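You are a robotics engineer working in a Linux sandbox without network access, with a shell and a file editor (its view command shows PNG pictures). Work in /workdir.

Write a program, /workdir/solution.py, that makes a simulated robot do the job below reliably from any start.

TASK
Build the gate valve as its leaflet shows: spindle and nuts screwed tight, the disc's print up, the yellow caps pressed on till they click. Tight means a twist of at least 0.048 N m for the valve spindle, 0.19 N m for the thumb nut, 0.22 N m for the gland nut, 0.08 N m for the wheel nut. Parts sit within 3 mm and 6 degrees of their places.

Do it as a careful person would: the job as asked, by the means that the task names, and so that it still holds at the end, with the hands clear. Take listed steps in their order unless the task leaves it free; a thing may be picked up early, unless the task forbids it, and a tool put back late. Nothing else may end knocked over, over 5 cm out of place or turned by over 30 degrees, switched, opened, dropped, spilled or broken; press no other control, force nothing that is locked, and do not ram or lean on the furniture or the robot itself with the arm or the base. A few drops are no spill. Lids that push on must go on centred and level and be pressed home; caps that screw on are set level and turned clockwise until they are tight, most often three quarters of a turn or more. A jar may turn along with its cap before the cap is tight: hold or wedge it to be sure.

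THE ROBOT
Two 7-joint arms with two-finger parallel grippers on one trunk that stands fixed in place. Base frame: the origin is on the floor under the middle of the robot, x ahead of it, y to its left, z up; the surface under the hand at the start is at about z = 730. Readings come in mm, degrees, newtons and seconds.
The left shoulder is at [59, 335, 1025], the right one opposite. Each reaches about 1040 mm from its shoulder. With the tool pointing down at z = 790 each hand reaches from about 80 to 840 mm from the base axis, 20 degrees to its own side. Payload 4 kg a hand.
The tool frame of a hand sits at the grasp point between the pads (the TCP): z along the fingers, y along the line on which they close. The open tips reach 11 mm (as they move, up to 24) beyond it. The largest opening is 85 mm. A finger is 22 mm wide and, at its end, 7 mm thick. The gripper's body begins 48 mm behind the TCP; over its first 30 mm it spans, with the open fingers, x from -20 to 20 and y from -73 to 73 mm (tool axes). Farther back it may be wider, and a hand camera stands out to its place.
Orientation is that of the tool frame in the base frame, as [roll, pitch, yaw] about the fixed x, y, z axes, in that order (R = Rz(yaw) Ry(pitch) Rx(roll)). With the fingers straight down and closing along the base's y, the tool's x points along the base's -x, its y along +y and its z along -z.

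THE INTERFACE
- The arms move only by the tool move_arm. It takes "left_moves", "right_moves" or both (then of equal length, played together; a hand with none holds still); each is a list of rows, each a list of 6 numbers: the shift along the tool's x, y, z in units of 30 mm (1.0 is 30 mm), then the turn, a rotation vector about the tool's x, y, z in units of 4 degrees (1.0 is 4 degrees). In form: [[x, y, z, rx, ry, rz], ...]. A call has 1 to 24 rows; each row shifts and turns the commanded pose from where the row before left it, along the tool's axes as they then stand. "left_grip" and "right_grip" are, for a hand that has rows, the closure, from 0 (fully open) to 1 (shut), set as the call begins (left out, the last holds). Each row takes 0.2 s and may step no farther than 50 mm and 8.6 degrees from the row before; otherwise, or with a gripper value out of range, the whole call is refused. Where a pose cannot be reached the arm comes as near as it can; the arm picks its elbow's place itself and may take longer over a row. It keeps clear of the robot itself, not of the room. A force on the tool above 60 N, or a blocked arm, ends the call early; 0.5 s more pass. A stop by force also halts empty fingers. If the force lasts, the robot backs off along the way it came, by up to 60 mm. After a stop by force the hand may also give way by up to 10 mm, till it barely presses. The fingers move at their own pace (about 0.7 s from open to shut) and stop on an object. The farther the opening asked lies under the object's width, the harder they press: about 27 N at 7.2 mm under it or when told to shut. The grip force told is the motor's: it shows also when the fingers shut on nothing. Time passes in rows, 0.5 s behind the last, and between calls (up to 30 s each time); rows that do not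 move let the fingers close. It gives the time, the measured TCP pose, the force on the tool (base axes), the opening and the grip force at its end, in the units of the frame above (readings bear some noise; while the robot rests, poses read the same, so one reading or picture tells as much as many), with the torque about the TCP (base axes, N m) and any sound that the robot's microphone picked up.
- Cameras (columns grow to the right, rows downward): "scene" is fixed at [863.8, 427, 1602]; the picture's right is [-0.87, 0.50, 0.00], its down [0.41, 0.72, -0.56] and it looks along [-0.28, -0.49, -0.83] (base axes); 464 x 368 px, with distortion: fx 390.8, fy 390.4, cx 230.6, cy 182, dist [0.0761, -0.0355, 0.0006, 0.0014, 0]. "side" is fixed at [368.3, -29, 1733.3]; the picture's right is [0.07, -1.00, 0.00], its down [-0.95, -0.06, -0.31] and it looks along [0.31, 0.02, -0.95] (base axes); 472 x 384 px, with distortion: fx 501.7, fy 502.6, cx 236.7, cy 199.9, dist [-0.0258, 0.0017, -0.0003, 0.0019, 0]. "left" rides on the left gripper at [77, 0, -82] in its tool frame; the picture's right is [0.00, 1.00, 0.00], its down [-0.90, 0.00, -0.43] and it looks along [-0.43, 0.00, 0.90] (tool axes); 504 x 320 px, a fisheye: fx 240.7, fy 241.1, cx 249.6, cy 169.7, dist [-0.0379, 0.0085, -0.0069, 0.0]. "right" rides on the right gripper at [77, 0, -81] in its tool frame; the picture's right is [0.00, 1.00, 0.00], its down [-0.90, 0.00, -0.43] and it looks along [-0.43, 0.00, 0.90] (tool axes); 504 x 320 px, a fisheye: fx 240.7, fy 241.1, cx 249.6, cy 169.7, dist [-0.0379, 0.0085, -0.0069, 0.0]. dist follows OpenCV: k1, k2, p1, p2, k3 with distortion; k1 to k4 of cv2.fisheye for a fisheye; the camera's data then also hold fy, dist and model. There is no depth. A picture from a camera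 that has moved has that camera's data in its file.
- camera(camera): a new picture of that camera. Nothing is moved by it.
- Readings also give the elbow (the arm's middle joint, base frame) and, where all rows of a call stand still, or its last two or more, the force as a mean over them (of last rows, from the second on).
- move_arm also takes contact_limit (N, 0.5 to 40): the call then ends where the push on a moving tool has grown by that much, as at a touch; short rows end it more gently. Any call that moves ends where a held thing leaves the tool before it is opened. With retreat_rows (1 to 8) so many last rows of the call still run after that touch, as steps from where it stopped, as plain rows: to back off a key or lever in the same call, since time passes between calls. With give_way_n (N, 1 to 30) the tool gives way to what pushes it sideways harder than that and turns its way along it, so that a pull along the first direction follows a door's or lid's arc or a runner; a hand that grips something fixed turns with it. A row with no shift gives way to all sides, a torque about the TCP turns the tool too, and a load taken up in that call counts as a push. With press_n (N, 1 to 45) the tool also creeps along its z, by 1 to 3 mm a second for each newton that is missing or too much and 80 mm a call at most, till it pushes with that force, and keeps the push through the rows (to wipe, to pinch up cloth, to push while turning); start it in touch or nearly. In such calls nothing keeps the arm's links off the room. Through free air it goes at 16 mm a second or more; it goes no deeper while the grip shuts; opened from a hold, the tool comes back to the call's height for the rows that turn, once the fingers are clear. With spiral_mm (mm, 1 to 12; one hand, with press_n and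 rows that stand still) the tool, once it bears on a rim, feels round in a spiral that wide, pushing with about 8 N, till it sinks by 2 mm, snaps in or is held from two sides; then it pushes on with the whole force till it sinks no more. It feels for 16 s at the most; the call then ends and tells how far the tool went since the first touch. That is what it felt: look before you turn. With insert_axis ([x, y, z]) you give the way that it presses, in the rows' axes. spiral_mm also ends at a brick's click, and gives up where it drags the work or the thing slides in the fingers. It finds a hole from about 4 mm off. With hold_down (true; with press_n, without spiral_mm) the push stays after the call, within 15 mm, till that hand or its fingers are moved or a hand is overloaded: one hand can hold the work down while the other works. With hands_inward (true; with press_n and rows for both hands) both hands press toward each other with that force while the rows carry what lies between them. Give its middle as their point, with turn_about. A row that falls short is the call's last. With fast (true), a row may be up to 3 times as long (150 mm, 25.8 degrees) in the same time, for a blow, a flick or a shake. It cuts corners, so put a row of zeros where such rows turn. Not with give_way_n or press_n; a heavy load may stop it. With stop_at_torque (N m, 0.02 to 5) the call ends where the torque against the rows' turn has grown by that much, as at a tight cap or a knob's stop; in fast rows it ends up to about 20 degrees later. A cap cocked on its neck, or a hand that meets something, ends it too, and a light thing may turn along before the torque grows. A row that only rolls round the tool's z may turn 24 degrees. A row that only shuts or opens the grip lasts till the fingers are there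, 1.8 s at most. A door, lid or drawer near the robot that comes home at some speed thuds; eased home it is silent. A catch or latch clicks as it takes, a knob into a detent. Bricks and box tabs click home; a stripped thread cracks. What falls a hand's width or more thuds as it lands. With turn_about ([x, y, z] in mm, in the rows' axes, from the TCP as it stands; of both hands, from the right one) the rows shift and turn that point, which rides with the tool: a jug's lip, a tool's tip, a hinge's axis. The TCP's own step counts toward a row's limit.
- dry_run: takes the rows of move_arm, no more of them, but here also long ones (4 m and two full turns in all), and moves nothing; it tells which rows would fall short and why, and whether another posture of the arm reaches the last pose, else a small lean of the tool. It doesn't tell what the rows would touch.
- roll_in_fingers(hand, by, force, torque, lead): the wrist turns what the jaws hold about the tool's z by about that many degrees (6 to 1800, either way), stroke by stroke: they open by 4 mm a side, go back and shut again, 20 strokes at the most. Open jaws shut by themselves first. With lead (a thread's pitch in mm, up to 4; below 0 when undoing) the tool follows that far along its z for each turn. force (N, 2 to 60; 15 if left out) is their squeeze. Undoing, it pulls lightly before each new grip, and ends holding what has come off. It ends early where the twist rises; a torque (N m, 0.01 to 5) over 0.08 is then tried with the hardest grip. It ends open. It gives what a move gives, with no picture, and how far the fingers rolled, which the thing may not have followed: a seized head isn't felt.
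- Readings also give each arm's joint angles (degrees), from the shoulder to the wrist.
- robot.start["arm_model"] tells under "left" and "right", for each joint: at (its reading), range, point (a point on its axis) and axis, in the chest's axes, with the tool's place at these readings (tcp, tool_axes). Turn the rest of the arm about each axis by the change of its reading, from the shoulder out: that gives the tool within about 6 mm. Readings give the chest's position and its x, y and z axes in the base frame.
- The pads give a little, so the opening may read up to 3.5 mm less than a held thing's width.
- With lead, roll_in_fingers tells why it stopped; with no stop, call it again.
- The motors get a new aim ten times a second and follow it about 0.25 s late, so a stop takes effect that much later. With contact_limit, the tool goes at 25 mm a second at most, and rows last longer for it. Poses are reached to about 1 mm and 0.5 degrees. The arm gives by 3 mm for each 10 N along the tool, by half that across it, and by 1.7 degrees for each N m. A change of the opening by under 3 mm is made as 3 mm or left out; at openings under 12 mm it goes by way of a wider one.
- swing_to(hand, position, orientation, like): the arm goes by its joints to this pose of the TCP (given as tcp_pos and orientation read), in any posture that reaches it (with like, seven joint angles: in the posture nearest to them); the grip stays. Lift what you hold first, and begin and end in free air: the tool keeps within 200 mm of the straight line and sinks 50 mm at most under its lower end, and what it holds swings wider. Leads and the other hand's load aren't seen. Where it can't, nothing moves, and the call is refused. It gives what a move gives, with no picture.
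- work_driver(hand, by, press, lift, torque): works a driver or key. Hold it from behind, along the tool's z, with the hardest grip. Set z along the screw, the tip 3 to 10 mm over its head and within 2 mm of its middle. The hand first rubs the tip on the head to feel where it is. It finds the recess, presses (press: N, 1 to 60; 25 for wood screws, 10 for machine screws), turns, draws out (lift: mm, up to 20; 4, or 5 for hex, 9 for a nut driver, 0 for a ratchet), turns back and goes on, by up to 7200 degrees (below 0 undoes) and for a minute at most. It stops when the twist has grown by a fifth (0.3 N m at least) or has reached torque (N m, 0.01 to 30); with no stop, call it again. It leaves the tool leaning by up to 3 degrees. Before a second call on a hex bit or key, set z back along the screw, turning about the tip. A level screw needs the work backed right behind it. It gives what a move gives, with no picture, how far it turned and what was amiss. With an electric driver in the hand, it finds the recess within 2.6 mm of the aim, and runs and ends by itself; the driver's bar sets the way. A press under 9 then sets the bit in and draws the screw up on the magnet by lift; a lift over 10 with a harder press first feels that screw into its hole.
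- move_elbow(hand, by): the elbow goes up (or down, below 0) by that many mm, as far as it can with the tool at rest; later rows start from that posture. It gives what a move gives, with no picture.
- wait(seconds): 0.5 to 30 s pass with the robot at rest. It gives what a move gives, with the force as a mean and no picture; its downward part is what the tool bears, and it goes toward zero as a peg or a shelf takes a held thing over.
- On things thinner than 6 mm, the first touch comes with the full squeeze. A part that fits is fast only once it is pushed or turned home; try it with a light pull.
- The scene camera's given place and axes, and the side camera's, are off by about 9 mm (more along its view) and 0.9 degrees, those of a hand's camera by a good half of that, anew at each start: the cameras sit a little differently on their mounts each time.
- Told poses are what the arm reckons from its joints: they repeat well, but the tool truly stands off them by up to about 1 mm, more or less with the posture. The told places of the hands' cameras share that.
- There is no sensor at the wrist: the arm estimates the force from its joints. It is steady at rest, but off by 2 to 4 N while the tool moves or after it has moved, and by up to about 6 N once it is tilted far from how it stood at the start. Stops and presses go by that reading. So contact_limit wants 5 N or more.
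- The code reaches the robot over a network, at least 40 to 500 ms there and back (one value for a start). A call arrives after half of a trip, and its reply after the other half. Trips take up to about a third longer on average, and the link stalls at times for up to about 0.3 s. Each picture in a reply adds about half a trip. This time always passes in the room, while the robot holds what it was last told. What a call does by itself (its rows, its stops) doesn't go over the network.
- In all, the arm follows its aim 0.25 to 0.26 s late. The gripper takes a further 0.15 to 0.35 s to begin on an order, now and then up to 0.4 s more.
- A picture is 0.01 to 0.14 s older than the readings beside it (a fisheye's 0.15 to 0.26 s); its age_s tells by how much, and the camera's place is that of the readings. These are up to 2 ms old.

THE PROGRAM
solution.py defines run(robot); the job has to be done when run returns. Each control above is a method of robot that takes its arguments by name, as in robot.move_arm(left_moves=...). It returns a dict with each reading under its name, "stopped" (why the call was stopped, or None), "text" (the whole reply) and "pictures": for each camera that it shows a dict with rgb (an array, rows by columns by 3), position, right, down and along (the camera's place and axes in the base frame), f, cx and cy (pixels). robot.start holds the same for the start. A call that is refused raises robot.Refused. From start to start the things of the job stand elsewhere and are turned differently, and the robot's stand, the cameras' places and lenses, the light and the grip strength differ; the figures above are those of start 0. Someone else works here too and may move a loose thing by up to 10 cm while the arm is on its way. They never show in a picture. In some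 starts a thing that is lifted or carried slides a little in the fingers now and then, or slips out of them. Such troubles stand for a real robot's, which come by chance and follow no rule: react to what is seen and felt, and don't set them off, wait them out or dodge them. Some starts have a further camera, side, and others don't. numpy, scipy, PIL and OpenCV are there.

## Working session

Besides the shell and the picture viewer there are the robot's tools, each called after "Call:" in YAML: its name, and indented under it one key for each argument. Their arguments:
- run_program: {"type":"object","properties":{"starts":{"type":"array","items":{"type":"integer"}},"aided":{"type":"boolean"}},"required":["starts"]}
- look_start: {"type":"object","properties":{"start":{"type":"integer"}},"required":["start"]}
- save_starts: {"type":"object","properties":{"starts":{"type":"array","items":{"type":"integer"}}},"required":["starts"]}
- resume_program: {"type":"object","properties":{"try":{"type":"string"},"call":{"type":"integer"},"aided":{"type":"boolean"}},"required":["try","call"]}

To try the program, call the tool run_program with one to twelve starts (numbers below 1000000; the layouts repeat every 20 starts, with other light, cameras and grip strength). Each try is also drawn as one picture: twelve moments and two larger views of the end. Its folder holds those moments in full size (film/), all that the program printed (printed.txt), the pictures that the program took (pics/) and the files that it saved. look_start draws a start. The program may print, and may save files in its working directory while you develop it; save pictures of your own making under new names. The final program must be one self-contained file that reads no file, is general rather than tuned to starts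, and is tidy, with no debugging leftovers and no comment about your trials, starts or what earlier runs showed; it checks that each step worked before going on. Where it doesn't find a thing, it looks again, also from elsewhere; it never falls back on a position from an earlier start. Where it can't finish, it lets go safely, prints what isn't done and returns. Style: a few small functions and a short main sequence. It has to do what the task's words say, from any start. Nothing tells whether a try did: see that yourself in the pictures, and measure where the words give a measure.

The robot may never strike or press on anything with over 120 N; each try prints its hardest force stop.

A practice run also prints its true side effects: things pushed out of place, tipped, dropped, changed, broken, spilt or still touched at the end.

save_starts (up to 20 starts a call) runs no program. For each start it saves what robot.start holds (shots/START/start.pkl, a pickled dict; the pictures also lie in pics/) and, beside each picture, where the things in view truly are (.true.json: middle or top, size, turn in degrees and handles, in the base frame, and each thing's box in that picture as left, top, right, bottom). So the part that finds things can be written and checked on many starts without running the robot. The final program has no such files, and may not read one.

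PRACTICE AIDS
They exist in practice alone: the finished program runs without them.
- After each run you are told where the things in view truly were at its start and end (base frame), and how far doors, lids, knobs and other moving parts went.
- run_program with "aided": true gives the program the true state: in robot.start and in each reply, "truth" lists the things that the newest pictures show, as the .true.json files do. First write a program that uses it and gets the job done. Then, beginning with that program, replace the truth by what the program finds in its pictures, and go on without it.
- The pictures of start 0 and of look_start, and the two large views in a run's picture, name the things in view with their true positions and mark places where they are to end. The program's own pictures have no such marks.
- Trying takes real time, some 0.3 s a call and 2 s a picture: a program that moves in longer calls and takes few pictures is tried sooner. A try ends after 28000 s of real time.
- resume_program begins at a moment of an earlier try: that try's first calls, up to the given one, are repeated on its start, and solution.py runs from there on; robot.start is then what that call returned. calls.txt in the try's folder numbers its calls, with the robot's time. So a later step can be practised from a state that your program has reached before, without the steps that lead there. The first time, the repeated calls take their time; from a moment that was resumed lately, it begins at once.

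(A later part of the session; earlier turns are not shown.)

Call:
run_program:
  starts: [1,5,7,8,10,14]

```text
start 1: the program ran to its end; ended at 48 s after 28 calls; force stops 0; side effects: none; picture: runs/012_start1/film.png
truly, at the start (base frame, mm): gate wedge middle [742.0, 286.0, 785.0], turned -84.0 degrees; thrust washer middle [755.0, 173.0, 757.0], turned -84.0 degrees; bonnet gasket middle [590.0, 215.0, 758.0], turned -84.0 degrees; valve bonnet middle [592.0, 30.0, 762.0], turned -103.0 degrees; bonnet washer middle [758.0, -195.0, 757.0], turned -91.0 degrees; bonnet washer middle [703.0, -194.0, 757.0], turned -91.0 degrees; packing ring middle [667.0, 277.0, 757.0], turned -84.0 degrees; packing ring middle [673.0, 223.0, 757.0], turned -84.0 degrees; packing ring middle [678.0, 169.0, 757.0], turned -84.0 degrees; packing gland middle [648.0, -194.0, 754.0], turned -91.0 degrees; spare handwheel middle [554.0, -97.0, 734.0], turned -79.0 degrees; wheel disc middle [647.0, -248.0, 757.0], turned -91.0 degrees; valve spindle middle [750.0, 226.0, 807.0], turned -84.0 degrees; thumb nut middle [757.0, -249.0, 755.0], turned -91.0 degrees; stud cap middle [757.0, -303.0, 755.0], turned -91.0 degrees; thumb nut middle [702.0, -248.0, 755.0], turned -91.0 degrees
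truly, at the end (base frame, mm): gate wedge middle [742.0, 286.0, 785.0], turned -84.0 degrees; thrust washer middle [755.0, 173.0, 757.0], turned -84.0 degrees; bonnet gasket middle [590.0, 215.0, 758.0], turned -84.0 degrees; valve bonnet middle [592.0, 30.0, 762.0], turned -103.0 degrees; bonnet washer middle [758.0, -195.0, 757.0], turned -91.0 degrees; bonnet washer middle [703.0, -194.0, 757.0], turned -91.0 degrees; packing ring middle [667.0, 277.0, 757.0], turned -84.0 degrees; packing ring middle [673.0, 223.0, 757.0], turned -84.0 degrees; packing ring middle [678.0, 169.0, 757.0], turned -84.0 degrees; packing gland middle [648.0, -194.0, 754.0], turned -91.0 degrees; spare handwheel middle [554.0, -97.0, 734.0], turned -79.0 degrees; wheel disc middle [647.0, -248.0, 757.0], turned -91.0 degrees; valve spindle middle [750.0, 226.0, 807.0], turned -84.0 degrees; thumb nut middle [757.0, -249.0, 755.0], turned -91.0 degrees; stud cap middle [757.0, -303.0, 755.0], turned -91.0 degrees; thumb nut middle [702.0, -248.0, 755.0], turned -91.0 degrees
4 (array([1.53, 1.52, 1.44]), array([-0.2 , -0.24,  0.05]))
5 (array([-0.14, -2.27, -0.47]), array([-0.31,  0.22,  0.23]))
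72.04927659034729

start 5: the program ran to its end; ended at 41 s after 28 calls; force stops 0; side effects: none; picture: runs/012_start5/film.png
truly, at the start (base frame, mm): gate wedge middle [789.0, 281.0, 785.0], turned -120.0 degrees; thrust washer middle [733.0, 183.0, 757.0], turned -120.0 degrees; bonnet gasket middle [624.0, 314.0, 758.0], turned -120.0 degrees; valve bonnet middle [595.0, 26.0, 762.0], turned -90.0 degrees; bonnet washer middle [789.0, -318.0, 757.0], turned -128.0 degrees; bonnet washer middle [746.0, -284.0, 757.0], turned -128.0 degrees; packing ring middle [723.0, 319.0, 757.0], turned -120.0 degrees; packing ring middle [696.0, 272.0, 757.0], turned -120.0 degrees; packing ring middle [668.0, 225.0, 757.0], turned -120.0 degrees; packing gland middle [702.0, -250.0, 754.0], turned -128.0 degrees; spare handwheel middle [592.0, -112.0, 734.0], turned -62.0 degrees; wheel disc middle [669.0, -293.0, 757.0], turned -128.0 degrees; valve spindle middle [760.0, 229.0, 807.0], turned -120.0 degrees; thumb nut middle [756.0, -361.0, 755.0], turned -128.0 degrees; stud cap middle [722.0, -403.0, 755.0], turned -128.0 degrees; thumb nut middle [712.0, -327.0, 755.0], turned -128.0 degrees
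truly, at the end (base frame, mm): gate wedge middle [789.0, 281.0, 785.0], turned -120.0 degrees; thrust washer middle [733.0, 183.0, 757.0], turned -120.0 degrees; bonnet gasket middle [624.0, 314.0, 758.0], turned -120.0 degrees; valve bonnet middle [595.0, 26.0, 762.0], turned -90.0 degrees; bonnet washer middle [789.0, -318.0, 757.0], turned -128.0 degrees; bonnet washer middle [746.0, -284.0, 757.0], turned -128.0 degrees; packing ring middle [723.0, 319.0, 757.0], turned -120.0 degrees; packing ring middle [696.0, 272.0, 757.0], turned -120.0 degrees; packing ring middle [668.0, 225.0, 757.0], turned -120.0 degrees; packing gland middle [702.0, -250.0, 754.0], turned -128.0 degrees; spare handwheel middle [592.0, -112.0, 734.0], turned -62.0 degrees; wheel disc middle [669.0, -293.0, 757.0], turned -128.0 degrees; valve spindle middle [760.0, 229.0, 807.0], turned -120.0 degrees; thumb nut middle [756.0, -361.0, 755.0], turned -128.0 degrees; stud cap middle [722.0, -403.0, 755.0], turned -128.0 degrees; thumb nut middle [712.0, -327.0, 755.0], turned -128.0 degrees
7 (array([ 1.36, -1.17,  1.08]), array([-0.03, -0.14, -0.17]))
11 (array([-0.84, -1.23,  0.93]), array([-0.12,  0.06,  0.06]))
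63.120816230773926

start 7: the program ran to its end; ended at 47 s after 28 calls; force stops 0; side effects: none; picture: runs/012_start7/film.png
truly, at the start (base frame, mm): gate wedge middle [727.0, 290.0, 785.0], turned -89.0 degrees; thrust washer middle [731.0, 177.0, 757.0], turned -89.0 degrees; bonnet gasket middle [570.0, 233.0, 758.0], turned -89.0 degrees; valve bonnet middle [568.0, 44.0, 762.0], turned -78.0 degrees; bonnet washer middle [755.0, -301.0, 757.0], turned -125.0 degrees; bonnet washer middle [710.0, -270.0, 757.0], turned -125.0 degrees; packing ring middle [652.0, 288.0, 757.0], turned -89.0 degrees; packing ring middle [653.0, 234.0, 757.0], turned -89.0 degrees; packing ring middle [654.0, 180.0, 757.0], turned -89.0 degrees; packing gland middle [665.0, -238.0, 754.0], turned -125.0 degrees; spare handwheel middle [575.0, -90.0, 734.0], turned -100.0 degrees; wheel disc middle [634.0, -283.0, 757.0], turned -125.0 degrees; valve spindle middle [730.0, 230.0, 807.0], turned -89.0 degrees; thumb nut middle [724.0, -345.0, 755.0], turned -125.0 degrees; stud cap middle [694.0, -390.0, 755.0], turned -125.0 degrees; thumb nut middle [679.0, -314.0, 755.0], turned -125.0 degrees
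truly, at the end (base frame, mm): gate wedge middle [727.0, 290.0, 785.0], turned -89.0 degrees; thrust washer middle [731.0, 177.0, 757.0], turned -89.0 degrees; bonnet gasket middle [570.0, 233.0, 758.0], turned -89.0 degrees; valve bonnet middle [568.0, 44.0, 762.0], turned -78.0 degrees; bonnet washer middle [755.0, -301.0, 757.0], turned -125.0 degrees; bonnet washer middle [710.0, -270.0, 757.0], turned -125.0 degrees; packing ring middle [652.0, 288.0, 757.0], turned -89.0 degrees; packing ring middle [653.0, 234.0, 757.0], turned -89.0 degrees; packing ring middle [654.0, 180.0, 757.0], turned -89.0 degrees; packing gland middle [665.0, -238.0, 754.0], turned -125.0 degrees; spare handwheel middle [575.0, -90.0, 734.0], turned -100.0 degrees; wheel disc middle [634.0, -283.0, 757.0], turned -125.0 degrees; valve spindle middle [730.0, 230.0, 807.0], turned -89.0 degrees; thumb nut middle [724.0, -345.0, 755.0], turned -125.0 degrees; stud cap middle [694.0, -390.0, 755.0], turned -125.0 degrees; thumb nut middle [679.0, -314.0, 755.0], turned -125.0 degrees
4 (array([-1.37,  1.12,  1.44]), array([-0.08, -0.18, -0.2 ]))
5 (array([ 0.46, -2.17,  0.43]), array([-0.12, -0.06,  0.06]))
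10 (array([ 1.53, -1.02,  1.44]), array([ 0.08, -0.18,  0.2 ]))
11 (array([-0.54,  1.87,  0.03]), array([ 0.17,  0.06, -0.12]))
71.10696029663086

start 8: the program ran to its end; ended at 30 s after 28 calls; force stops 0; side effects: none; picture: runs/012_start8/film.png
truly, at the start (base frame, mm): gate wedge middle [738.0, 317.0, 785.0], turned -76.0 degrees; thrust washer middle [768.0, 208.0, 757.0], turned -76.0 degrees; bonnet gasket middle [598.0, 225.0, 758.0], turned -76.0 degrees; valve bonnet middle [567.0, 19.0, 762.0], turned -92.0 degrees; bonnet washer middle [761.0, -239.0, 757.0], turned -97.0 degrees; bonnet washer middle [706.0, -233.0, 757.0], turned -97.0 degrees; packing ring middle [665.0, 298.0, 757.0], turned -76.0 degrees; packing ring middle [679.0, 245.0, 757.0], turned -76.0 degrees; packing ring middle [692.0, 193.0, 757.0], turned -76.0 degrees; packing gland middle [652.0, -226.0, 754.0], turned -97.0 degrees; spare handwheel middle [566.0, -112.0, 734.0], turned -74.0 degrees; wheel disc middle [645.0, -280.0, 757.0], turned -97.0 degrees; valve spindle middle [754.0, 260.0, 807.0], turned -76.0 degrees; thumb nut middle [755.0, -293.0, 755.0], turned -97.0 degrees; stud cap middle [748.0, -346.0, 755.0], turned -97.0 degrees; thumb nut middle [700.0, -286.0, 755.0], turned -97.0 degrees
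truly, at the end (base frame, mm): gate wedge middle [738.0, 317.0, 785.0], turned -76.0 degrees; thrust washer middle [768.0, 208.0, 757.0], turned -76.0 degrees; bonnet gasket middle [598.0, 225.0, 758.0], turned -76.0 degrees; valve bonnet middle [567.0, 19.0, 762.0], turned -92.0 degrees; bonnet washer middle [761.0, -239.0, 757.0], turned -97.0 degrees; bonnet washer middle [706.0, -233.0, 757.0], turned -97.0 degrees; packing ring middle [665.0, 298.0, 757.0], turned -76.0 degrees; packing ring middle [679.0, 245.0, 757.0], turned -76.0 degrees; packing ring middle [692.0, 193.0, 757.0], turned -76.0 degrees; packing gland middle [652.0, -226.0, 754.0], turned -97.0 degrees; spare handwheel middle [566.0, -112.0, 734.0], turned -74.0 degrees; wheel disc middle [645.0, -280.0, 757.0], turned -97.0 degrees; valve spindle middle [754.0, 260.0, 807.0], turned -76.0 degrees; thumb nut middle [755.0, -293.0, 755.0], turned -97.0 degrees; stud cap middle [748.0, -346.0, 755.0], turned -97.0 degrees; thumb nut middle [700.0, -286.0, 755.0], turned -97.0 degrees
4 (array([ 0.13, -1.08,  1.34]), array([-0.36,  0.06, -0.1 ]))
short right (array([-44.6, -63.9,   9.5]), array([-0.26, -0.26, 22.4 ]))
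short right (array([-162.78, -194.4 ,   26.22]), array([-24.75,  16.15, 110.27]))
short right (array([-193.74, -102.97,  111.58]), array([-10.9 ,  19.21, 165.51]))
short right (array([-129.17,  -99.8 ,  124.84]), array([-48.36,  31.8 , 102.97]))
short right (array([-182.28,  -69.84,  112.63]), array([-25.39,  -0.11,  45.46]))
short right (array([-245.97, -321.92,  119.04]), array([-30.66,  11.22,  84.06]))
short right (array([-105.44, -273.43,  120.53]), array([-25.76,   9.95,  89.53]))
short right (array([-46.4, -34.7,  23.9]), array([-24.84,  15.14, 108.61]))
52.14755344390869

start 10: the program ran to its end; ended at 47 s after 28 calls; force stops 0; side effects: none; picture: runs/012_start10/film.png
truly, at the start (base frame, mm): gate wedge middle [743.0, 337.0, 785.0], turned -73.0 degrees; thrust washer middle [777.0, 229.0, 757.0], turned -73.0 degrees; bonnet gasket middle [607.0, 238.0, 758.0], turned -73.0 degrees; valve bonnet middle [569.0, 50.0, 762.0], turned -77.0 degrees; bonnet washer middle [721.0, -216.0, 757.0], turned -86.0 degrees; bonnet washer middle [666.0, -220.0, 757.0], turned -86.0 degrees; packing ring middle [671.0, 314.0, 757.0], turned -73.0 degrees; packing ring middle [686.0, 262.0, 757.0], turned -73.0 degrees; packing ring middle [702.0, 210.0, 757.0], turned -73.0 degrees; packing gland middle [611.0, -224.0, 754.0], turned -86.0 degrees; spare handwheel middle [577.0, -82.0, 734.0], turned -62.0 degrees; wheel disc middle [615.0, -278.0, 757.0], turned -86.0 degrees; valve spindle middle [761.0, 279.0, 807.0], turned -73.0 degrees; thumb nut middle [725.0, -270.0, 755.0], turned -86.0 degrees; stud cap middle [729.0, -323.0, 755.0], turned -86.0 degrees; thumb nut middle [670.0, -274.0, 755.0], turned -86.0 degrees
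truly, at the end (base frame, mm): gate wedge middle [743.0, 337.0, 785.0], turned -73.0 degrees; thrust washer middle [777.0, 229.0, 757.0], turned -73.0 degrees; bonnet gasket middle [607.0, 238.0, 758.0], turned -73.0 degrees; valve bonnet middle [569.0, 50.0, 762.0], turned -77.0 degrees; bonnet washer middle [721.0, -216.0, 757.0], turned -86.0 degrees; bonnet washer middle [666.0, -220.0, 757.0], turned -86.0 degrees; packing ring middle [671.0, 314.0, 757.0], turned -73.0 degrees; packing ring middle [686.0, 262.0, 757.0], turned -73.0 degrees; packing ring middle [702.0, 210.0, 757.0], turned -73.0 degrees; packing gland middle [611.0, -224.0, 754.0], turned -86.0 degrees; spare handwheel middle [577.0, -82.0, 734.0], turned -62.0 degrees; wheel disc middle [615.0, -278.0, 757.0], turned -86.0 degrees; valve spindle middle [761.0, 279.0, 807.0], turned -73.0 degrees; thumb nut middle [725.0, -270.0, 755.0], turned -86.0 degrees; stud cap middle [729.0, -323.0, 755.0], turned -86.0 degrees; thumb nut middle [670.0, -274.0, 755.0], turned -86.0 degrees
5 (array([-0.64, -0.67,  1.23]), array([-0. ,  0. ,  0.1]))
71.47328662872314

start 14: the program ran to its end; ended at 55 s after 28 calls; force stops 0; side effects: none; picture: runs/012_start14/film.png
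truly, at the start (base frame, mm): gate wedge middle [723.0, 296.0, 785.0], turned -86.0 degrees; thrust washer middle [734.0, 184.0, 757.0], turned -86.0 degrees; bonnet gasket middle [570.0, 229.0, 758.0], turned -86.0 degrees; valve bonnet middle [604.0, 22.0, 762.0], turned -78.0 degrees; bonnet washer middle [766.0, -264.0, 757.0], turned -106.0 degrees; bonnet washer middle [714.0, -248.0, 757.0], turned -106.0 degrees; packing ring middle [648.0, 289.0, 757.0], turned -86.0 degrees; packing ring middle [652.0, 235.0, 757.0], turned -86.0 degrees; packing ring middle [657.0, 182.0, 757.0], turned -86.0 degrees; packing gland middle [661.0, -232.0, 754.0], turned -106.0 degrees; spare handwheel middle [576.0, -123.0, 734.0], turned -48.0 degrees; wheel disc middle [646.0, -284.0, 757.0], turned -106.0 degrees; valve spindle middle [730.0, 236.0, 807.0], turned -86.0 degrees; thumb nut middle [751.0, -315.0, 755.0], turned -106.0 degrees; stud cap middle [736.0, -367.0, 755.0], turned -106.0 degrees; thumb nut middle [698.0, -300.0, 755.0], turned -106.0 degrees
truly, at the end (base frame, mm): gate wedge middle [723.0, 296.0, 785.0], turned -86.0 degrees; thrust washer middle [734.0, 184.0, 757.0], turned -86.0 degrees; bonnet gasket middle [570.0, 229.0, 758.0], turned -86.0 degrees; valve bonnet middle [604.0, 22.0, 762.0], turned -78.0 degrees; bonnet washer middle [766.0, -264.0, 757.0], turned -106.0 degrees; bonnet washer middle [714.0, -248.0, 757.0], turned -106.0 degrees; packing ring middle [648.0, 289.0, 757.0], turned -86.0 degrees; packing ring middle [652.0, 235.0, 757.0], turned -86.0 degrees; packing ring middle [657.0, 182.0, 757.0], turned -86.0 degrees; packing gland middle [661.0, -232.0, 754.0], turned -106.0 degrees; spare handwheel middle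 [576.0, -123.0, 734.0], turned -48.0 degrees; wheel disc middle [646.0, -284.0, 757.0], turned -106.0 degrees; valve spindle middle [730.0, 236.0, 807.0], turned -86.0 degrees; thumb nut middle [751.0, -315.0, 755.0], turned -106.0 degrees; stud cap middle [736.0, -367.0, 755.0], turned -106.0 degrees; thumb nut middle [698.0, -300.0, 755.0], turned -106.0 degrees
3 (array([-0.18,  1.14, -1.07]), array([-0.09, -0.04,  0.2 ]))
5 (array([ 0.26, -1.17,  1.03]), array([ 0.29,  0.  , -0.07]))
11 (array([-1.54, -0.33,  0.13]), array([-0.19, -0.28, -0.13]))
71.41388511657715
```

```bash
ls -d --full-time /workdir/runs/01[2-9]*
```

```text
drwxr-xr-x 4 agent agent 4096 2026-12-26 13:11:16.091257966 +0000 /workdir/runs/012_start1
drwxr-xr-x 4 agent agent 4096 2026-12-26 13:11:15.935257961 +0000 /workdir/runs/012_start10
drwxr-xr-x 4 agent agent 4096 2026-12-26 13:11:53.047259317 +0000 /workdir/runs/012_start14
drwxr-xr-x 4 agent agent 4096 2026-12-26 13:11:08.103257674 +0000 /workdir/runs/012_start5
drwxr-xr-x 4 agent agent 4096 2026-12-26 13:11:14.815257920 +0000 /workdir/runs/012_start7
drwxr-xr-x 4 agent agent 4096 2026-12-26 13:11:35.191258665 +0000 /workdir/runs/012_start8
```

```bash
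cd /workdir; ls; ls tools runs; cat tools/geo.py tools/fit.py tools/explib.py
```

```text
pics
runs
shots
solution.py
start0
tools
view
runs:
002_start1
003_start0
004_start0
005_start0
006_start0
007_start0
008_start0
009_start0
010_start0
011_start0
012_start1
012_start10
012_start14
012_start5
012_start7
012_start8

tools:
__pycache__
explib.py
fit.py
geo.py
leaf.py
m1.py
m2.py
m3.py
m4.py
m5.py
m6.py
mont.py
par.pkl
par2.pkl
zoom.py
import numpy as np, cv2, json, pickle
def K(c): return np.array([[c['f'],0,c['cx']],[0,c.get('fy',c['f']),c['cy']],[0,0,1.]])
def Rc(c): return np.array([c['right'],c['down'],c['along']],float)
def ray(c,uv):
    uv=np.array(uv,float).reshape(-1,1,2)
    if c['model']=='fisheye': n=cv2.fisheye.undistortPoints(uv,K(c),np.array(c['dist'],float))
    else: n=cv2.undistortPoints(uv,K(c),np.array(c['dist'],float))
    n=n.reshape(-1,2); d=np.c_[n,np.ones(len(n))]@Rc(c)
    return d/np.linalg.norm(d,axis=1,keepdims=True)
def proj(c,P):
    P=(np.array(P,float).reshape(-1,3)-np.array(c['position']))@Rc(c).T
    if c['model']=='fisheye':
        r=np.hypot(P[:,0],P[:,1]); th=np.arctan2(r,P[:,2]); k=c['dist']
        td=th*(1+k[0]*th**2+k[1]*th**4+k[2]*th**6+k[3]*th**8); s=td/np.maximum(r,1e-9)
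        return np.c_[c['f']*P[:,0]*s+c['cx'],c['fy']*P[:,1]*s+c['cy']]
    return cv2.projectPoints(P,np.zeros(3),np.zeros(3),K(c),np.array(c['dist'],float))[0].reshape(-1,2)
def tri(obs):
    A=np.zeros((3,3));b=np.zeros(3)
    for c,uv in obs:
        d=ray(c,uv)[0];M=np.eye(3)-np.outer(d,d);A+=M;b+=M@np.array(c['position'])
    return np.linalg.solve(A,b)
def onz(c,uv,z):
    d=ray(c,uv);p=np.array(c['position']);return p+d*((z-p[2])/d[:,2:3])
def plan(c,x0,x1,y0,y1,z,res):
    # top view: rows = x from x1 down to x0, cols = y from y1 down to y0
    xs=np.arange(x1,x0,-res); ys=np.arange(y1,y0,-res)
    X,Y=np.meshgrid(xs,ys,indexing='ij'); uv=proj(c,np.c_[X.ravel(),Y.ravel(),np.full(X.size,z)]).astype(np.float32)
    return cv2.remap(c['rgb'],uv[:,0].reshape(X.shape),uv[:,1].reshape(X.shape),cv2.INTER_CUBIC)
def truth(s):
    import glob
    T={}
    for f in glob.glob(f'/workdir/shots/{s}/pics/*.true.json'):
        for t in json.load(open(f))['things']: T[(t['name'],tuple(t['centre']))]=t
    return list(T.values())
"""offline multi-view edge fitter with free geometry"""
import numpy as np, cv2, pickle
from scipy.spatial.transform import Rotation as Rot
from scipy.optimize import least_squares
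from scipy.ndimage import map_coordinates
from geo import *
def corrected(c,e):
    d=dict(c); R=Rc(c); R2=Rot.from_rotvec(np.radians(e[3:])).as_matrix().T@R
    d['position']=np.array(c['position'])+R.T@e[:3]; d['right'],d['down'],d['along']=R2; return d
def circ(x,y,z,r,n=32,a0=0,a1=360):
    a=np.radians(a0+(np.arange(n)+.5)/n*(a1-a0)); return np.c_[x+r*np.cos(a),y+r*np.sin(a),np.full(n,z)],np.c_[-np.sin(a),np.cos(a),np.zeros(n)]
def line(p,q,n=12,m=0.08):
    p,q=np.array(p,float),np.array(q,float); t=np.linspace(m,1-m,n)[:,None]; return p+(q-p)*t,np.tile((q-p)/np.linalg.norm(q-p),(n,1))
def cat(*L): return np.vstack([l[0] for l in L]),np.vstack([l[1] for l in L])
def rect(a,b,z,n=16): 
    c=[(-a,-b,z),(a,-b,z),(a,b,z),(-a,b,z)]; return cat(*[line(c[i],c[(i+1)%4],n) for i in range(4)])
def lozenge(R,r,d,z,n=8):
    a=np.degrees(np.arccos((R-r)/d)); L=[]
    for s in (0,180):
        sg=1 if s==0 else -1
        L.append(circ(0,sg*d,z,r,n,90+s-a,90+s+a))
        for k in (1,-1):
            u=np.array([k*np.sin(np.radians(a)),sg*np.cos(np.radians(a)),0]); L.append(line(u*R+[0,0,z],u*r+[0,sg*d,z],n,0.05))
    return cat(*L)
def place(m,x,y,z,yaw):
    R=Rot.from_euler('z',yaw,degrees=True).as_matrix(); return m[0]@R.T+[x,y,z],m[1]@R.T
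def finger_mask(c):
    g=cv2.GaussianBlur(c['rgb'].max(2),(0,0),1)<60
    n,l=cv2.connectedComponents(g.astype(np.uint8)); ids=set(l[-1])|set(l[:,0])|set(l[:,-1]); ids.discard(0)
    return cv2.dilate(np.isin(l,list(ids)).astype(np.uint8),np.ones((11,11)))>0
def edges(c,P,T,rng,usemask=True):
    if 'fl' not in c: c['fl']=c['rgb'].astype(np.float32); c['mask']=finger_mask(c)
    u=proj(c,P); t=proj(c,P+0.1*T)-u; t/=np.linalg.norm(t,axis=1,keepdims=True)+1e-12; n=np.c_[t[:,1],-t[:,0]]
    s=np.arange(-rng-1.5,rng+1.51,0.25); pr=0
    for k in (-.7,0,.7):
        q=(u[:,None]+n[:,None]*s[None,:,None]+k*t[:,None]).astype(np.float32); pr=pr+cv2.remap(c['fl'],q[...,0],q[...,1],cv2.INTER_CUBIC)/3
    g=np.linalg.norm(pr[:,6:]-pr[:,:-6],axis=2); ss=s[3:-3]
    pk=(g[:,1:-1]>=g[:,:-2])&(g[:,1:-1]>g[:,2:]); sc=np.where(pk,g[:,1:-1]*np.exp(-(ss[1:-1]/rng)**2),0); i=sc.argmax(1)+1; a=np.arange(len(u))
    g0,g1,g2=g[a,i-1],g[a,i],g[a,i+1]; off=ss[i]+0.25*0.5*(g0-g2)/np.minimum(g0-2*g1+g2,-1e-6)
    ok=(sc.max(1)>12)&(u[:,0]>4)&(u[:,0]<499)&(u[:,1]>4)&(u[:,1]<315)
    if usemask: ok&=~c['mask'][np.clip(u[:,1].astype(int),0,319),np.clip(u[:,0].astype(int),0,503)]
    return u+n*off[:,None],n,ok,np.minimum(g1/60,1)
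def solve(pics,feats,par,free,rngs=(6,4,2.5,1.5,1.5),verbose=True):
    """feats: list of (fn(par,cam)->(P,T), view idx list); par: dict name->value; hands' errors 'left0'..'left5'"""
    par=dict(par)
    def cams(p): return [corrected(c,np.array([p.get(c['hand']+str(k),0) for k in range(6)])) for c in pics]
    for c in pics:
        if 'fl' not in c: c['fl']=c['rgb'].astype(np.float32); c['mask']=finger_mask(c)
    for rng in rngs:
        C=cams(par); obs=[]
        for f,views,*o in feats:
            for v in views:
                P,T=f(par,C[v]); m,n,ok,w=edges(C[v],P,T,rng,not o)
                if ok.sum()>3: obs.append((f,v,m[ok],n[ok],ok,w[ok]))
        def res(x):
            p={**par,**dict(zip(free,x))}; C=cams(p)
            return np.concatenate([((proj(C[v],f(p,C[v])[0][ok])-m)*n).sum(1)*w for f,v,m,n,ok,w in obs]+[(x-x0)*0.01])
        x0=np.array([par.get(k,0) for k in free],float)
        r=least_squares(res,x0,loss='cauchy',f_scale=max(.3,rng/6),max_nfev=8,x_scale='jac'); par.update(zip(free,r.x))
        if verbose: print(rng,len(r.fun),'med',np.median(abs(r.fun)).round(3))
    return par,cams(par)
def draw(C,feats,par,v,s=3,box=None):
    im=cv2.resize(C[v]['rgb'],None,fx=s,fy=s,interpolation=cv2.INTER_CUBIC)
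    for f,views,*o in feats:
        if v in views:
            for u in proj(C[v],f(par,C[v])[0]): cv2.circle(im,(int((u[0]+.5)*s),int((u[1]+.5)*s)),1,(0,255,0),-1)
    return im if box is None else im[box[1]*s:box[3]*s,box[0]*s:box[2]*s]
def grid(c,x,y,yaw,z,hx,hy,res,step=10):
    xs=np.arange(hx,-hx,-res); ys=np.arange(hy,-hy,-res); X,Y=np.meshgrid(xs,ys,indexing='ij'); a=np.radians(yaw)
    uv=proj(c,np.c_[x+X.ravel()*np.cos(a)-Y.ravel()*np.sin(a),y+X.ravel()*np.sin(a)+Y.ravel()*np.cos(a),np.full(X.size,z)]).astype(np.float32)
    im=cv2.remap(c['rgb'],uv[:,0].reshape(X.shape),uv[:,1].reshape(X.shape),cv2.INTER_CUBIC)
    if step:
      for gx in np.arange(-(hx//step),hx//step+1)*step:
        for gy in np.arange(-(hy//step),hy//step+1)*step:
            cv2.circle(im,(int(round((hy-gy)/res)),int(round((hx-gx)/res))),1,(0,255,0) if gx%(5*step)==0 and gy%(5*step)==0 else (0,90,255),-1)
    return im
def save(ims,name,cols=None):
    from PIL import Image
    cols=cols or len(ims); h=max(i.shape[0] for i in ims); w=max(i.shape[1] for i in ims); W=np.zeros((h*((len(ims)+cols-1)//cols),w*cols,3),np.uint8)
    for k,i in enumerate(ims): W[(k//cols)*h:(k//cols)*h+i.shape[0],(k%cols)*w:(k%cols)*w+i.shape[1]]=i
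    Image.fromarray(W).save('/workdir/view/'+name)
import numpy as np, cv2, pickle, time
from scipy.spatial.transform import Rotation as Rot
DOWN=np.diag([-1.,1,-1])
def ori(yaw=0,pitch=0,roll=0):
    # yaw about base z; pitch>0 tilts the fingers forward (away from the camera side)
    return Rot.from_euler('z',yaw,degrees=True).as_matrix()@Rot.from_euler('y',-pitch,degrees=True).as_matrix()@Rot.from_euler('x',roll,degrees=True).as_matrix()@DOWN
class Arm:
    def __init__(s,robot,name):
        s.robot,s.name=robot,name; s.take(robot.start); s.sync()
    def take(s,r):
        n=s.name; s.r=r
        s.p=np.array(r[n+'_tcp_pos'],float); s.R=Rot.from_euler('xyz',r[n+'_orientation'],degrees=True).as_matrix()
        s.F=np.array(r[n+'_force']); s.T=np.array(r[n+'_torque']); s.w=r[n+'_gripper_width']; s.g=r[n+'_gripper_force']
    def sync(s): s.cp,s.cR=s.p.copy(),s.R.copy()
    def rows(s,p,R,step,turn):
        d=np.array(p,float)-s.cp; rv=Rot.from_matrix(s.cR.T@R).as_rotvec(degrees=True)
        n=max(1,int(np.ceil(max(np.linalg.norm(d)/step,np.linalg.norm(rv)/turn)-1e-6)))
        out=[];Rk=s.cR.copy()
        for i in range(n):
            out.append([*(Rk.T@d/n/30),*(rv/n/4)]); Rk=Rk@Rot.from_rotvec(rv/n,degrees=True).as_matrix()
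        return [[float(a) for a in r] for r in out]
    def send(s,rows,grip=None,**kw):
        a={s.name+'_moves':rows,**kw}
        if grip is not None: a[s.name+'_grip']=float(grip)
        r=s.robot.move_arm(**a); s.take(r); return r
    def go(s,p,R=None,grip=None,step=40,turn=8,still=0,**kw):
        R=s.cR if R is None else R
        rows=s.rows(p,R,step,turn)+[[0.]*6]*still
        for i in range(0,len(rows),24):
            r=s.send(rows[i:i+24],grip,**kw)
            if r['stopped']: s.sync(); return r
        s.cp,s.cR=np.array(p,float),R.copy()
        if np.linalg.norm(s.p-s.cp)>3: print('short',s.name,s.err()); s.sync()
        return r
    def err(s): return (s.p-s.cp).round(2), Rot.from_matrix(s.R@s.cR.T).as_rotvec(degrees=True).round(2)
    def look(s):
        r=s.robot.camera(camera=s.name); return r['pictures'][s.name]
    def view(s,target,dist,yaw=0,pitch=0,roll=0,**kw):
        R=ori(yaw,pitch,roll); al=R@np.array([-0.43,0,0.903]); cam=np.array(target,float)-al*dist
        return s.go(cam-R@np.array([77,0,-82.]),R,**kw)
def up(psi,lean): return ori(psi+180,-lean)
def camto(A,cam,R,**k): return A.go(np.array(cam,float)-R@np.array([77,0,-82.]),R,**k)
def snap(A,pics):
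    r=A.robot.camera(camera=A.name); p=r['pictures'][A.name]; p['tcp']=A.p.copy(); p['R']=A.R.copy(); p['hand']=A.name; p['w']=A.w; p['q']=A.r[A.name+'_joint angles']; p['truth']=r.get('truth'); pics.append(p); return p
STD={'stopped','text','time_s','pictures','chest position','chest axes','truth'}
def extra(r): return {k:v for k,v in r.items() if k not in STD and not k.startswith(('left_','right_','left j','right j')) }
def log(A,tag,depth=0):
    r=A.r; p=A.p+A.R[:,2]*depth
    f=lambda v,n:' '.join(f'{a:.{n}f}' for a in v)
    odd=[l for l in r['text'].split('\n') if not l.startswith(('left','right','chest','time'))]
    print(f"{tag}: t{r['time_s']:.0f} p[{f(p,1)}] F[{f(A.F,1)}] T[{f(A.T,2)}] w{A.w} g{A.g}",*[o[:130] for o in odd])
def mv(A,pt,R=None,depth=0,fix=0,w=None,**k):
    """move so that the point `depth` along the tool's z is at pt; deltas from the measured pose"""
    R=A.R if R is None else R
    p=np.array(pt,float)-R[:,2]*depth
    if w is not None: k['grip']=1-w/85
    A.sync(); r=A.go(p,R,**k)
    for i in range(fix):
        if np.linalg.norm(A.p-p)<0.2 and Rot.from_matrix(A.R.T@R).magnitude()<0.003: break
        A.sync(); r=A.go(p,R)
    return r
def grip(A,w): return A.send([[0.]*6],grip=1-w/85)
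def rz(a): return Rot.from_euler('z',a,degrees=True).as_matrix()
def spin(A,ang,depth,dz=0,per=8,**k):
    """turn about the vertical through the point `depth` along the tool z; ang>0 is counter-clockwise"""
    n=int(np.ceil(abs(ang)/per)); u=A.R.T@[0,0,1.]
    return A.send([[*map(float,u*dz/n/30),*map(float,u*ang/n/4)]]*n,turn_about=[0,0,depth],**k)
def tru(A,name):
    r=A.robot.camera(camera='side'); print('   ',[(t['centre'],t['yaw'],t['tilt']) for t in r.get('truth',[]) if t['name']==name])
def TA(X,Y,z): return np.array([571.04,238.55,z])+rz(-6.15)@[X,Y,0]
def TB(X,Y,z): return np.array([620.87,-288.58,z])+rz(-20.38)@[X,Y,0]
def VV(Y,z,X=0): return np.array([739.64+X,-20.17+Y,z])
Z6=[[0.]*6]
def stroke(A,pt,psi0,psi1,lean,D,wopen,dz,mk=None,tag='',w=0,**kw):
    mk=mk or up
    u=A.R.T@[0,0,1.]; ang=psi1-psi0; n=int(np.ceil(abs(ang)/8.5))
    r=A.send(Z6*5+[[*map(float,u*dz/n/30),*map(float,u*ang/n/4)]]*n,grip=1-w/85,turn_about=[0,0,D],**kw)
    T1,F1,w1,p1=A.T.copy(),A.F.copy(),A.w,A.p+A.R[:,2]*D; odd=[l[:100] for l in r['text'].split('\n') if not l.startswith(('left','right','chest','time'))]
    grip(A,wopen); dT=T1-A.T; dF=F1-A.F
    print(f"{tag} t{r['time_s']:.0f} z{p1[2]:.1f} w{w1} dT {dT.round(2)} axial {-(dT@A.R[:,2]):.3f} dF {dF.round(1)}",*odd)
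    spin(A,-ang,D); mv(A,pt,mk(psi0,lean),D)
```

```bash
cd /workdir; cat solution.py; cat tools/m3.py; cat tools/mont.py; cat shots/0/pics/000_scene.true.json | head -80
```

```text
import sys, os
sys.path.insert(0,'/workdir/tools')
from explib import *
def run(robot):
    R=Arm(robot,'right'); L=Arm(robot,'left')
    pics=[]; t0=time.time()
    def shot(A,target,dist,psi,lean):
        Rr=up(psi,lean); al=Rr@np.array([-0.43,0,0.903]); A.sync()
        camto(A,np.array(target)-al*dist,Rr,grip=0.7,step=48,turn=8.5); snap(A,pics)
        if np.linalg.norm(A.err()[0])>1.5: print(len(pics)-1,A.err())
    for A,s in [(L,1),(R,-1)]:
        A.go([500,s*300,1020],ori(s*90),grip=0.7,turn=8.5)
        shot(A,[650,s*170,750],360,0,25)
        shot(A,[650,s*265,750],270,s*55,15)
        shot(A,[690,s*265,750],290,0,50)
        shot(A,[650,s*265,750],270,-s*65,25)
        shot(A,[738,-25,806],210,-s*25,30)
        shot(A,[590,s*80,740],270,-s*20,25)
        A.go([500,s*330,1000],up(0,25))
    pickle.dump(pics,open('cal.pkl','wb')); print(time.time()-t0)
from fit import *
np.set_printoptions(suppress=True,precision=2,linewidth=150)
P=pickle.load(open('/workdir/runs/006_start0/cal.pkl','rb'))
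par=dict(ax=571,ay=238,aa=-6,az=748,aX=82,aL=120,aW=82,gR=30,gr=14,gd=55,gh=21,gs=4.7,rr=9,tr=11,
 bx=622,by=-288,ba=-20,bz=748,bX=27,bL=105,bW=78,dr=14,wr=9,nr=12.5,nh=4,lr=11.5,lh=5.5,Nx=-55,Ny=30,Nz=768,Nr=17,Nh=5.5,
 vx=730,vy=-20,va=0,vz=820,vR=30,vr=14,vd=55,sa=21,sb=10,pz=736,pa=45,pb=120,
 ox=621,oy=33,oa=14,oz=738,oR=30,orr=14,od=55,oh=5)
A=lambda f:(lambda p,c:place(f(p),p['ax'],p['ay'],p['az']-748,p['aa']))
B=lambda f:(lambda p,c:place(f(p),p['bx'],p['by'],p['bz']-748,p['ba']))
V=lambda f:(lambda p,c:place(f(p),p['vx'],p['vy'],0,p['va']))
O=lambda f:(lambda p,c:place(f(p),p['ox'],p['oy'],0,p['oa']))
la=[0,1,2,3,4,5,6,13]; rb=[18,19,20,21,22,23,24]; vv=[9,10,11,12,26,27,28,29]
F=[(A(lambda p:place(rect(p['aL'],p['aW'],748),p['aX'],0,0,0)),la),
(A(lambda p:cat(lozenge(p['gR'],p['gr'],p['gd'],760),circ(0,0,760,p['gh']),circ(0,p['gd'],760,p['gs'],16),circ(0,-p['gd'],760,p['gs'],16))),la),
(A(lambda p:cat(*[circ(83,y,760,p['rr'],16) for y in (-54,0,54)],circ(160,-58,759,p['tr'],24))),la),
(B(lambda p:place(rect(p['bL'],p['bW'],748),p['bX'],0,0,0)),rb),
(B(lambda p:cat(circ(0,0,758,p['dr']),circ(55,54,758,p['wr']),circ(110,54,758,p['wr']),circ(55,0,762,p['nh'],16),circ(110,0,762,p['nh'],16),circ(0,54,761,p['lr']),circ(0,54,761,p['lh'],16))),rb),
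(B(lambda p:cat(circ(p['Nx'],p['Ny'],p['Nz'],p['Nr']),circ(p['Nx'],p['Ny'],p['Nz'],p['Nh'],16))),rb[:-1]),
(V(lambda p:cat(lozenge(p['vR'],p['vr'],p['vd'],p['vz']),rect(p['sa'],p['sb'],p['vz'],8))),vv),
(V(lambda p:rect(p['pa'],p['pb'],p['pz'])),vv),
(O(lambda p:cat(lozenge(p['oR'],p['orr'],p['od'],p['oz']),circ(0,p['od'],p['oz'],p['oh'],16),circ(0,-p['od'],p['oz'],p['oh'],16))),[7,8,13,30])]
cam=[h+str(k) for h in('left','right') for k in range(6)]
if __name__=='__main__':
    par.update(left2=0,right2=0)
    par,C=solve(P,F,par,cam+['vx','vy','vz'],rngs=(12,8,5))
    par,C=solve(P,F,par,list(par),rngs=(6,4,3,2,1.5,1.5))
    print({k:round(float(v),2) for k,v in par.items()}); pickle.dump(par,open('par.pkl','wb'))
    save([draw(C,F,par,v,2,(100,0,400,280)) for v in (1,5,8,19,23,29)],'a.png',3)
import sys,pickle
from PIL import Image, ImageDraw
# mont.py pkl out cols scale idx...
P=pickle.load(open(sys.argv[1],'rb')); cols=int(sys.argv[3]); s=float(sys.argv[4]); idx=[int(a) for a in sys.argv[5:]] or range(len(P))
w,h=int(504*s),int(320*s); W=Image.new('RGB',(w*cols,h*((len(idx)+cols-1)//cols)))
for k,i in enumerate(idx):
    im=Image.fromarray(P[i]['rgb']).resize((w,h),Image.LANCZOS); ImageDraw.Draw(im).text((3,3),str(i),fill=(255,255,0)); W.paste(im,((k%cols)*w,(k//cols)*h))
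W.save(sys.argv[2])
{"time_s": 0.0, "things": [{"name": "gate wedge", "centre": [735.0, 276.0, 785.0], "size": [19.0, 40.0, 74.0], "yaw": -96.0, "tilt": 2, "foot_top_z": [747.0, 823.0], "box": [235, 310, 257, 330]}, {"name": "thrust washer", "centre": [724.0, 163.0, 757.0], "size": [22.0, 22.0, 3.0], "yaw": -96.0, "tilt": 0, "foot_top_z": [756.0, 759.0], "box": [219, 271, 229, 281]}, {"name": "bonnet gasket", "centre": [571.0, 238.0, 758.0], "size": [138.0, 58.0, 3.0], "yaw": -96.0, "tilt": 0, "foot_top_z": [757.0, 760.0], "box": [281, 244, 319, 301]}, {"name": "valve bonnet", "centre": [621.0, 33.0, 762.0], "size": [138.0, 58.0, 65.0], "yaw": -76.0, "tilt": 0, "foot_top_z": [730.0, 795.0], "box": [215, 197, 256, 236]}, {"name": "bonnet washer", "centre": [744.0, -276.0, 757.0], "size": [18.0, 18.0, 2.0], "yaw": -110.0, "tilt": 0, "foot_top_z": [756.0, 758.0], "box": [138, 143, 144, 148]}, {"name": "bonnet washer", "centre": [692.0, -257.0, 757.0], "size": [18.0, 18.0, 2.0], "yaw": -110.0, "tilt": 0, "foot_top_z": [756.0, 758.0], "box": [158, 140, 164, 146]}, {"name": "packing ring", "centre": [660.0, 283.0, 757.0], "size": [18.0, 18.0, 6.0], "yaw": -96.0, "tilt": 0, "foot_top_z": [754.0, 760.0], "box": [273, 304, 281, 313]}, {"name": "packing ring", "centre": [654.0, 229.0, 757.0], "size": [18.0, 18.0, 6.0], "yaw": -96.0, "tilt": 0, "foot_top_z": [754.0, 760.0], "box": [262, 282, 270, 290]}, {"name": "packing ring", "centre": [648.0, 176.0, 757.0], "size": [18.0, 18.0, 6.0], "yaw": -96.0, "tilt": 0, "foot_top_z": [754.0, 760.0], "box": [251, 260, 260, 269]}, {"name": "packing gland", "centre": [640.0, -238.0, 754.0], "size": [23.0, 23.0, 13.0], "yaw": -110.0, "tilt": 0, "foot_top_z": [748.0, 761.0], "box": [176, 137, 185, 145]}, {"name": "spare handwheel", "centre": [611.0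, -122.0, 734.0], "size": [58.0, 52.0, 9.0], "yaw": -49.0, "tilt": 0, "foot_top_z": [730.0, 739.0], "box": [199, 162, 219, 180]}, {"name": "wheel disc", "centre": [622.0, -288.0, 757.0], "size": [28.0, 28.0, 2.0], "yaw": -110.0, "tilt": 0, "foot_top_z": [756.0, 758.0], "box": [174, 123, 184, 131]}, {"name": "valve spindle", "centre": [730.0, 216.0, 807.0], "size": [18.0, 18.0, 118.0], "yaw": -96.0, "tilt": 0, "foot_top_z": [748.0, 866.0], "box": [229, 279, 238, 299]}, {"name": "thumb nut", "centre": [725.0, -326.0, 755.0], "size": [25.0, 25.0, 14.0], "yaw": -110.0, "tilt": 0, "foot_top_z": [748.0, 762.0], "box": [136, 127, 145, 136]}, {"name": "stud cap", "centre": [706.0, -377.0, 755.0], "size": [15.0, 15.0, 15.0], "yaw": -110.0, "tilt": 0, "foot_top_z": [748.0, 763.0], "box": [137, 115, 142, 121]}, {"name": "thumb nut", "centre": [673.0, -307.0, 755.0], "size": [25.0, 25.0, 14.0], "yaw": -110.0, "tilt": 0, "foot_top_z": [748.0, 762.0], "box": [155, 124, 164, 133]}]}
```

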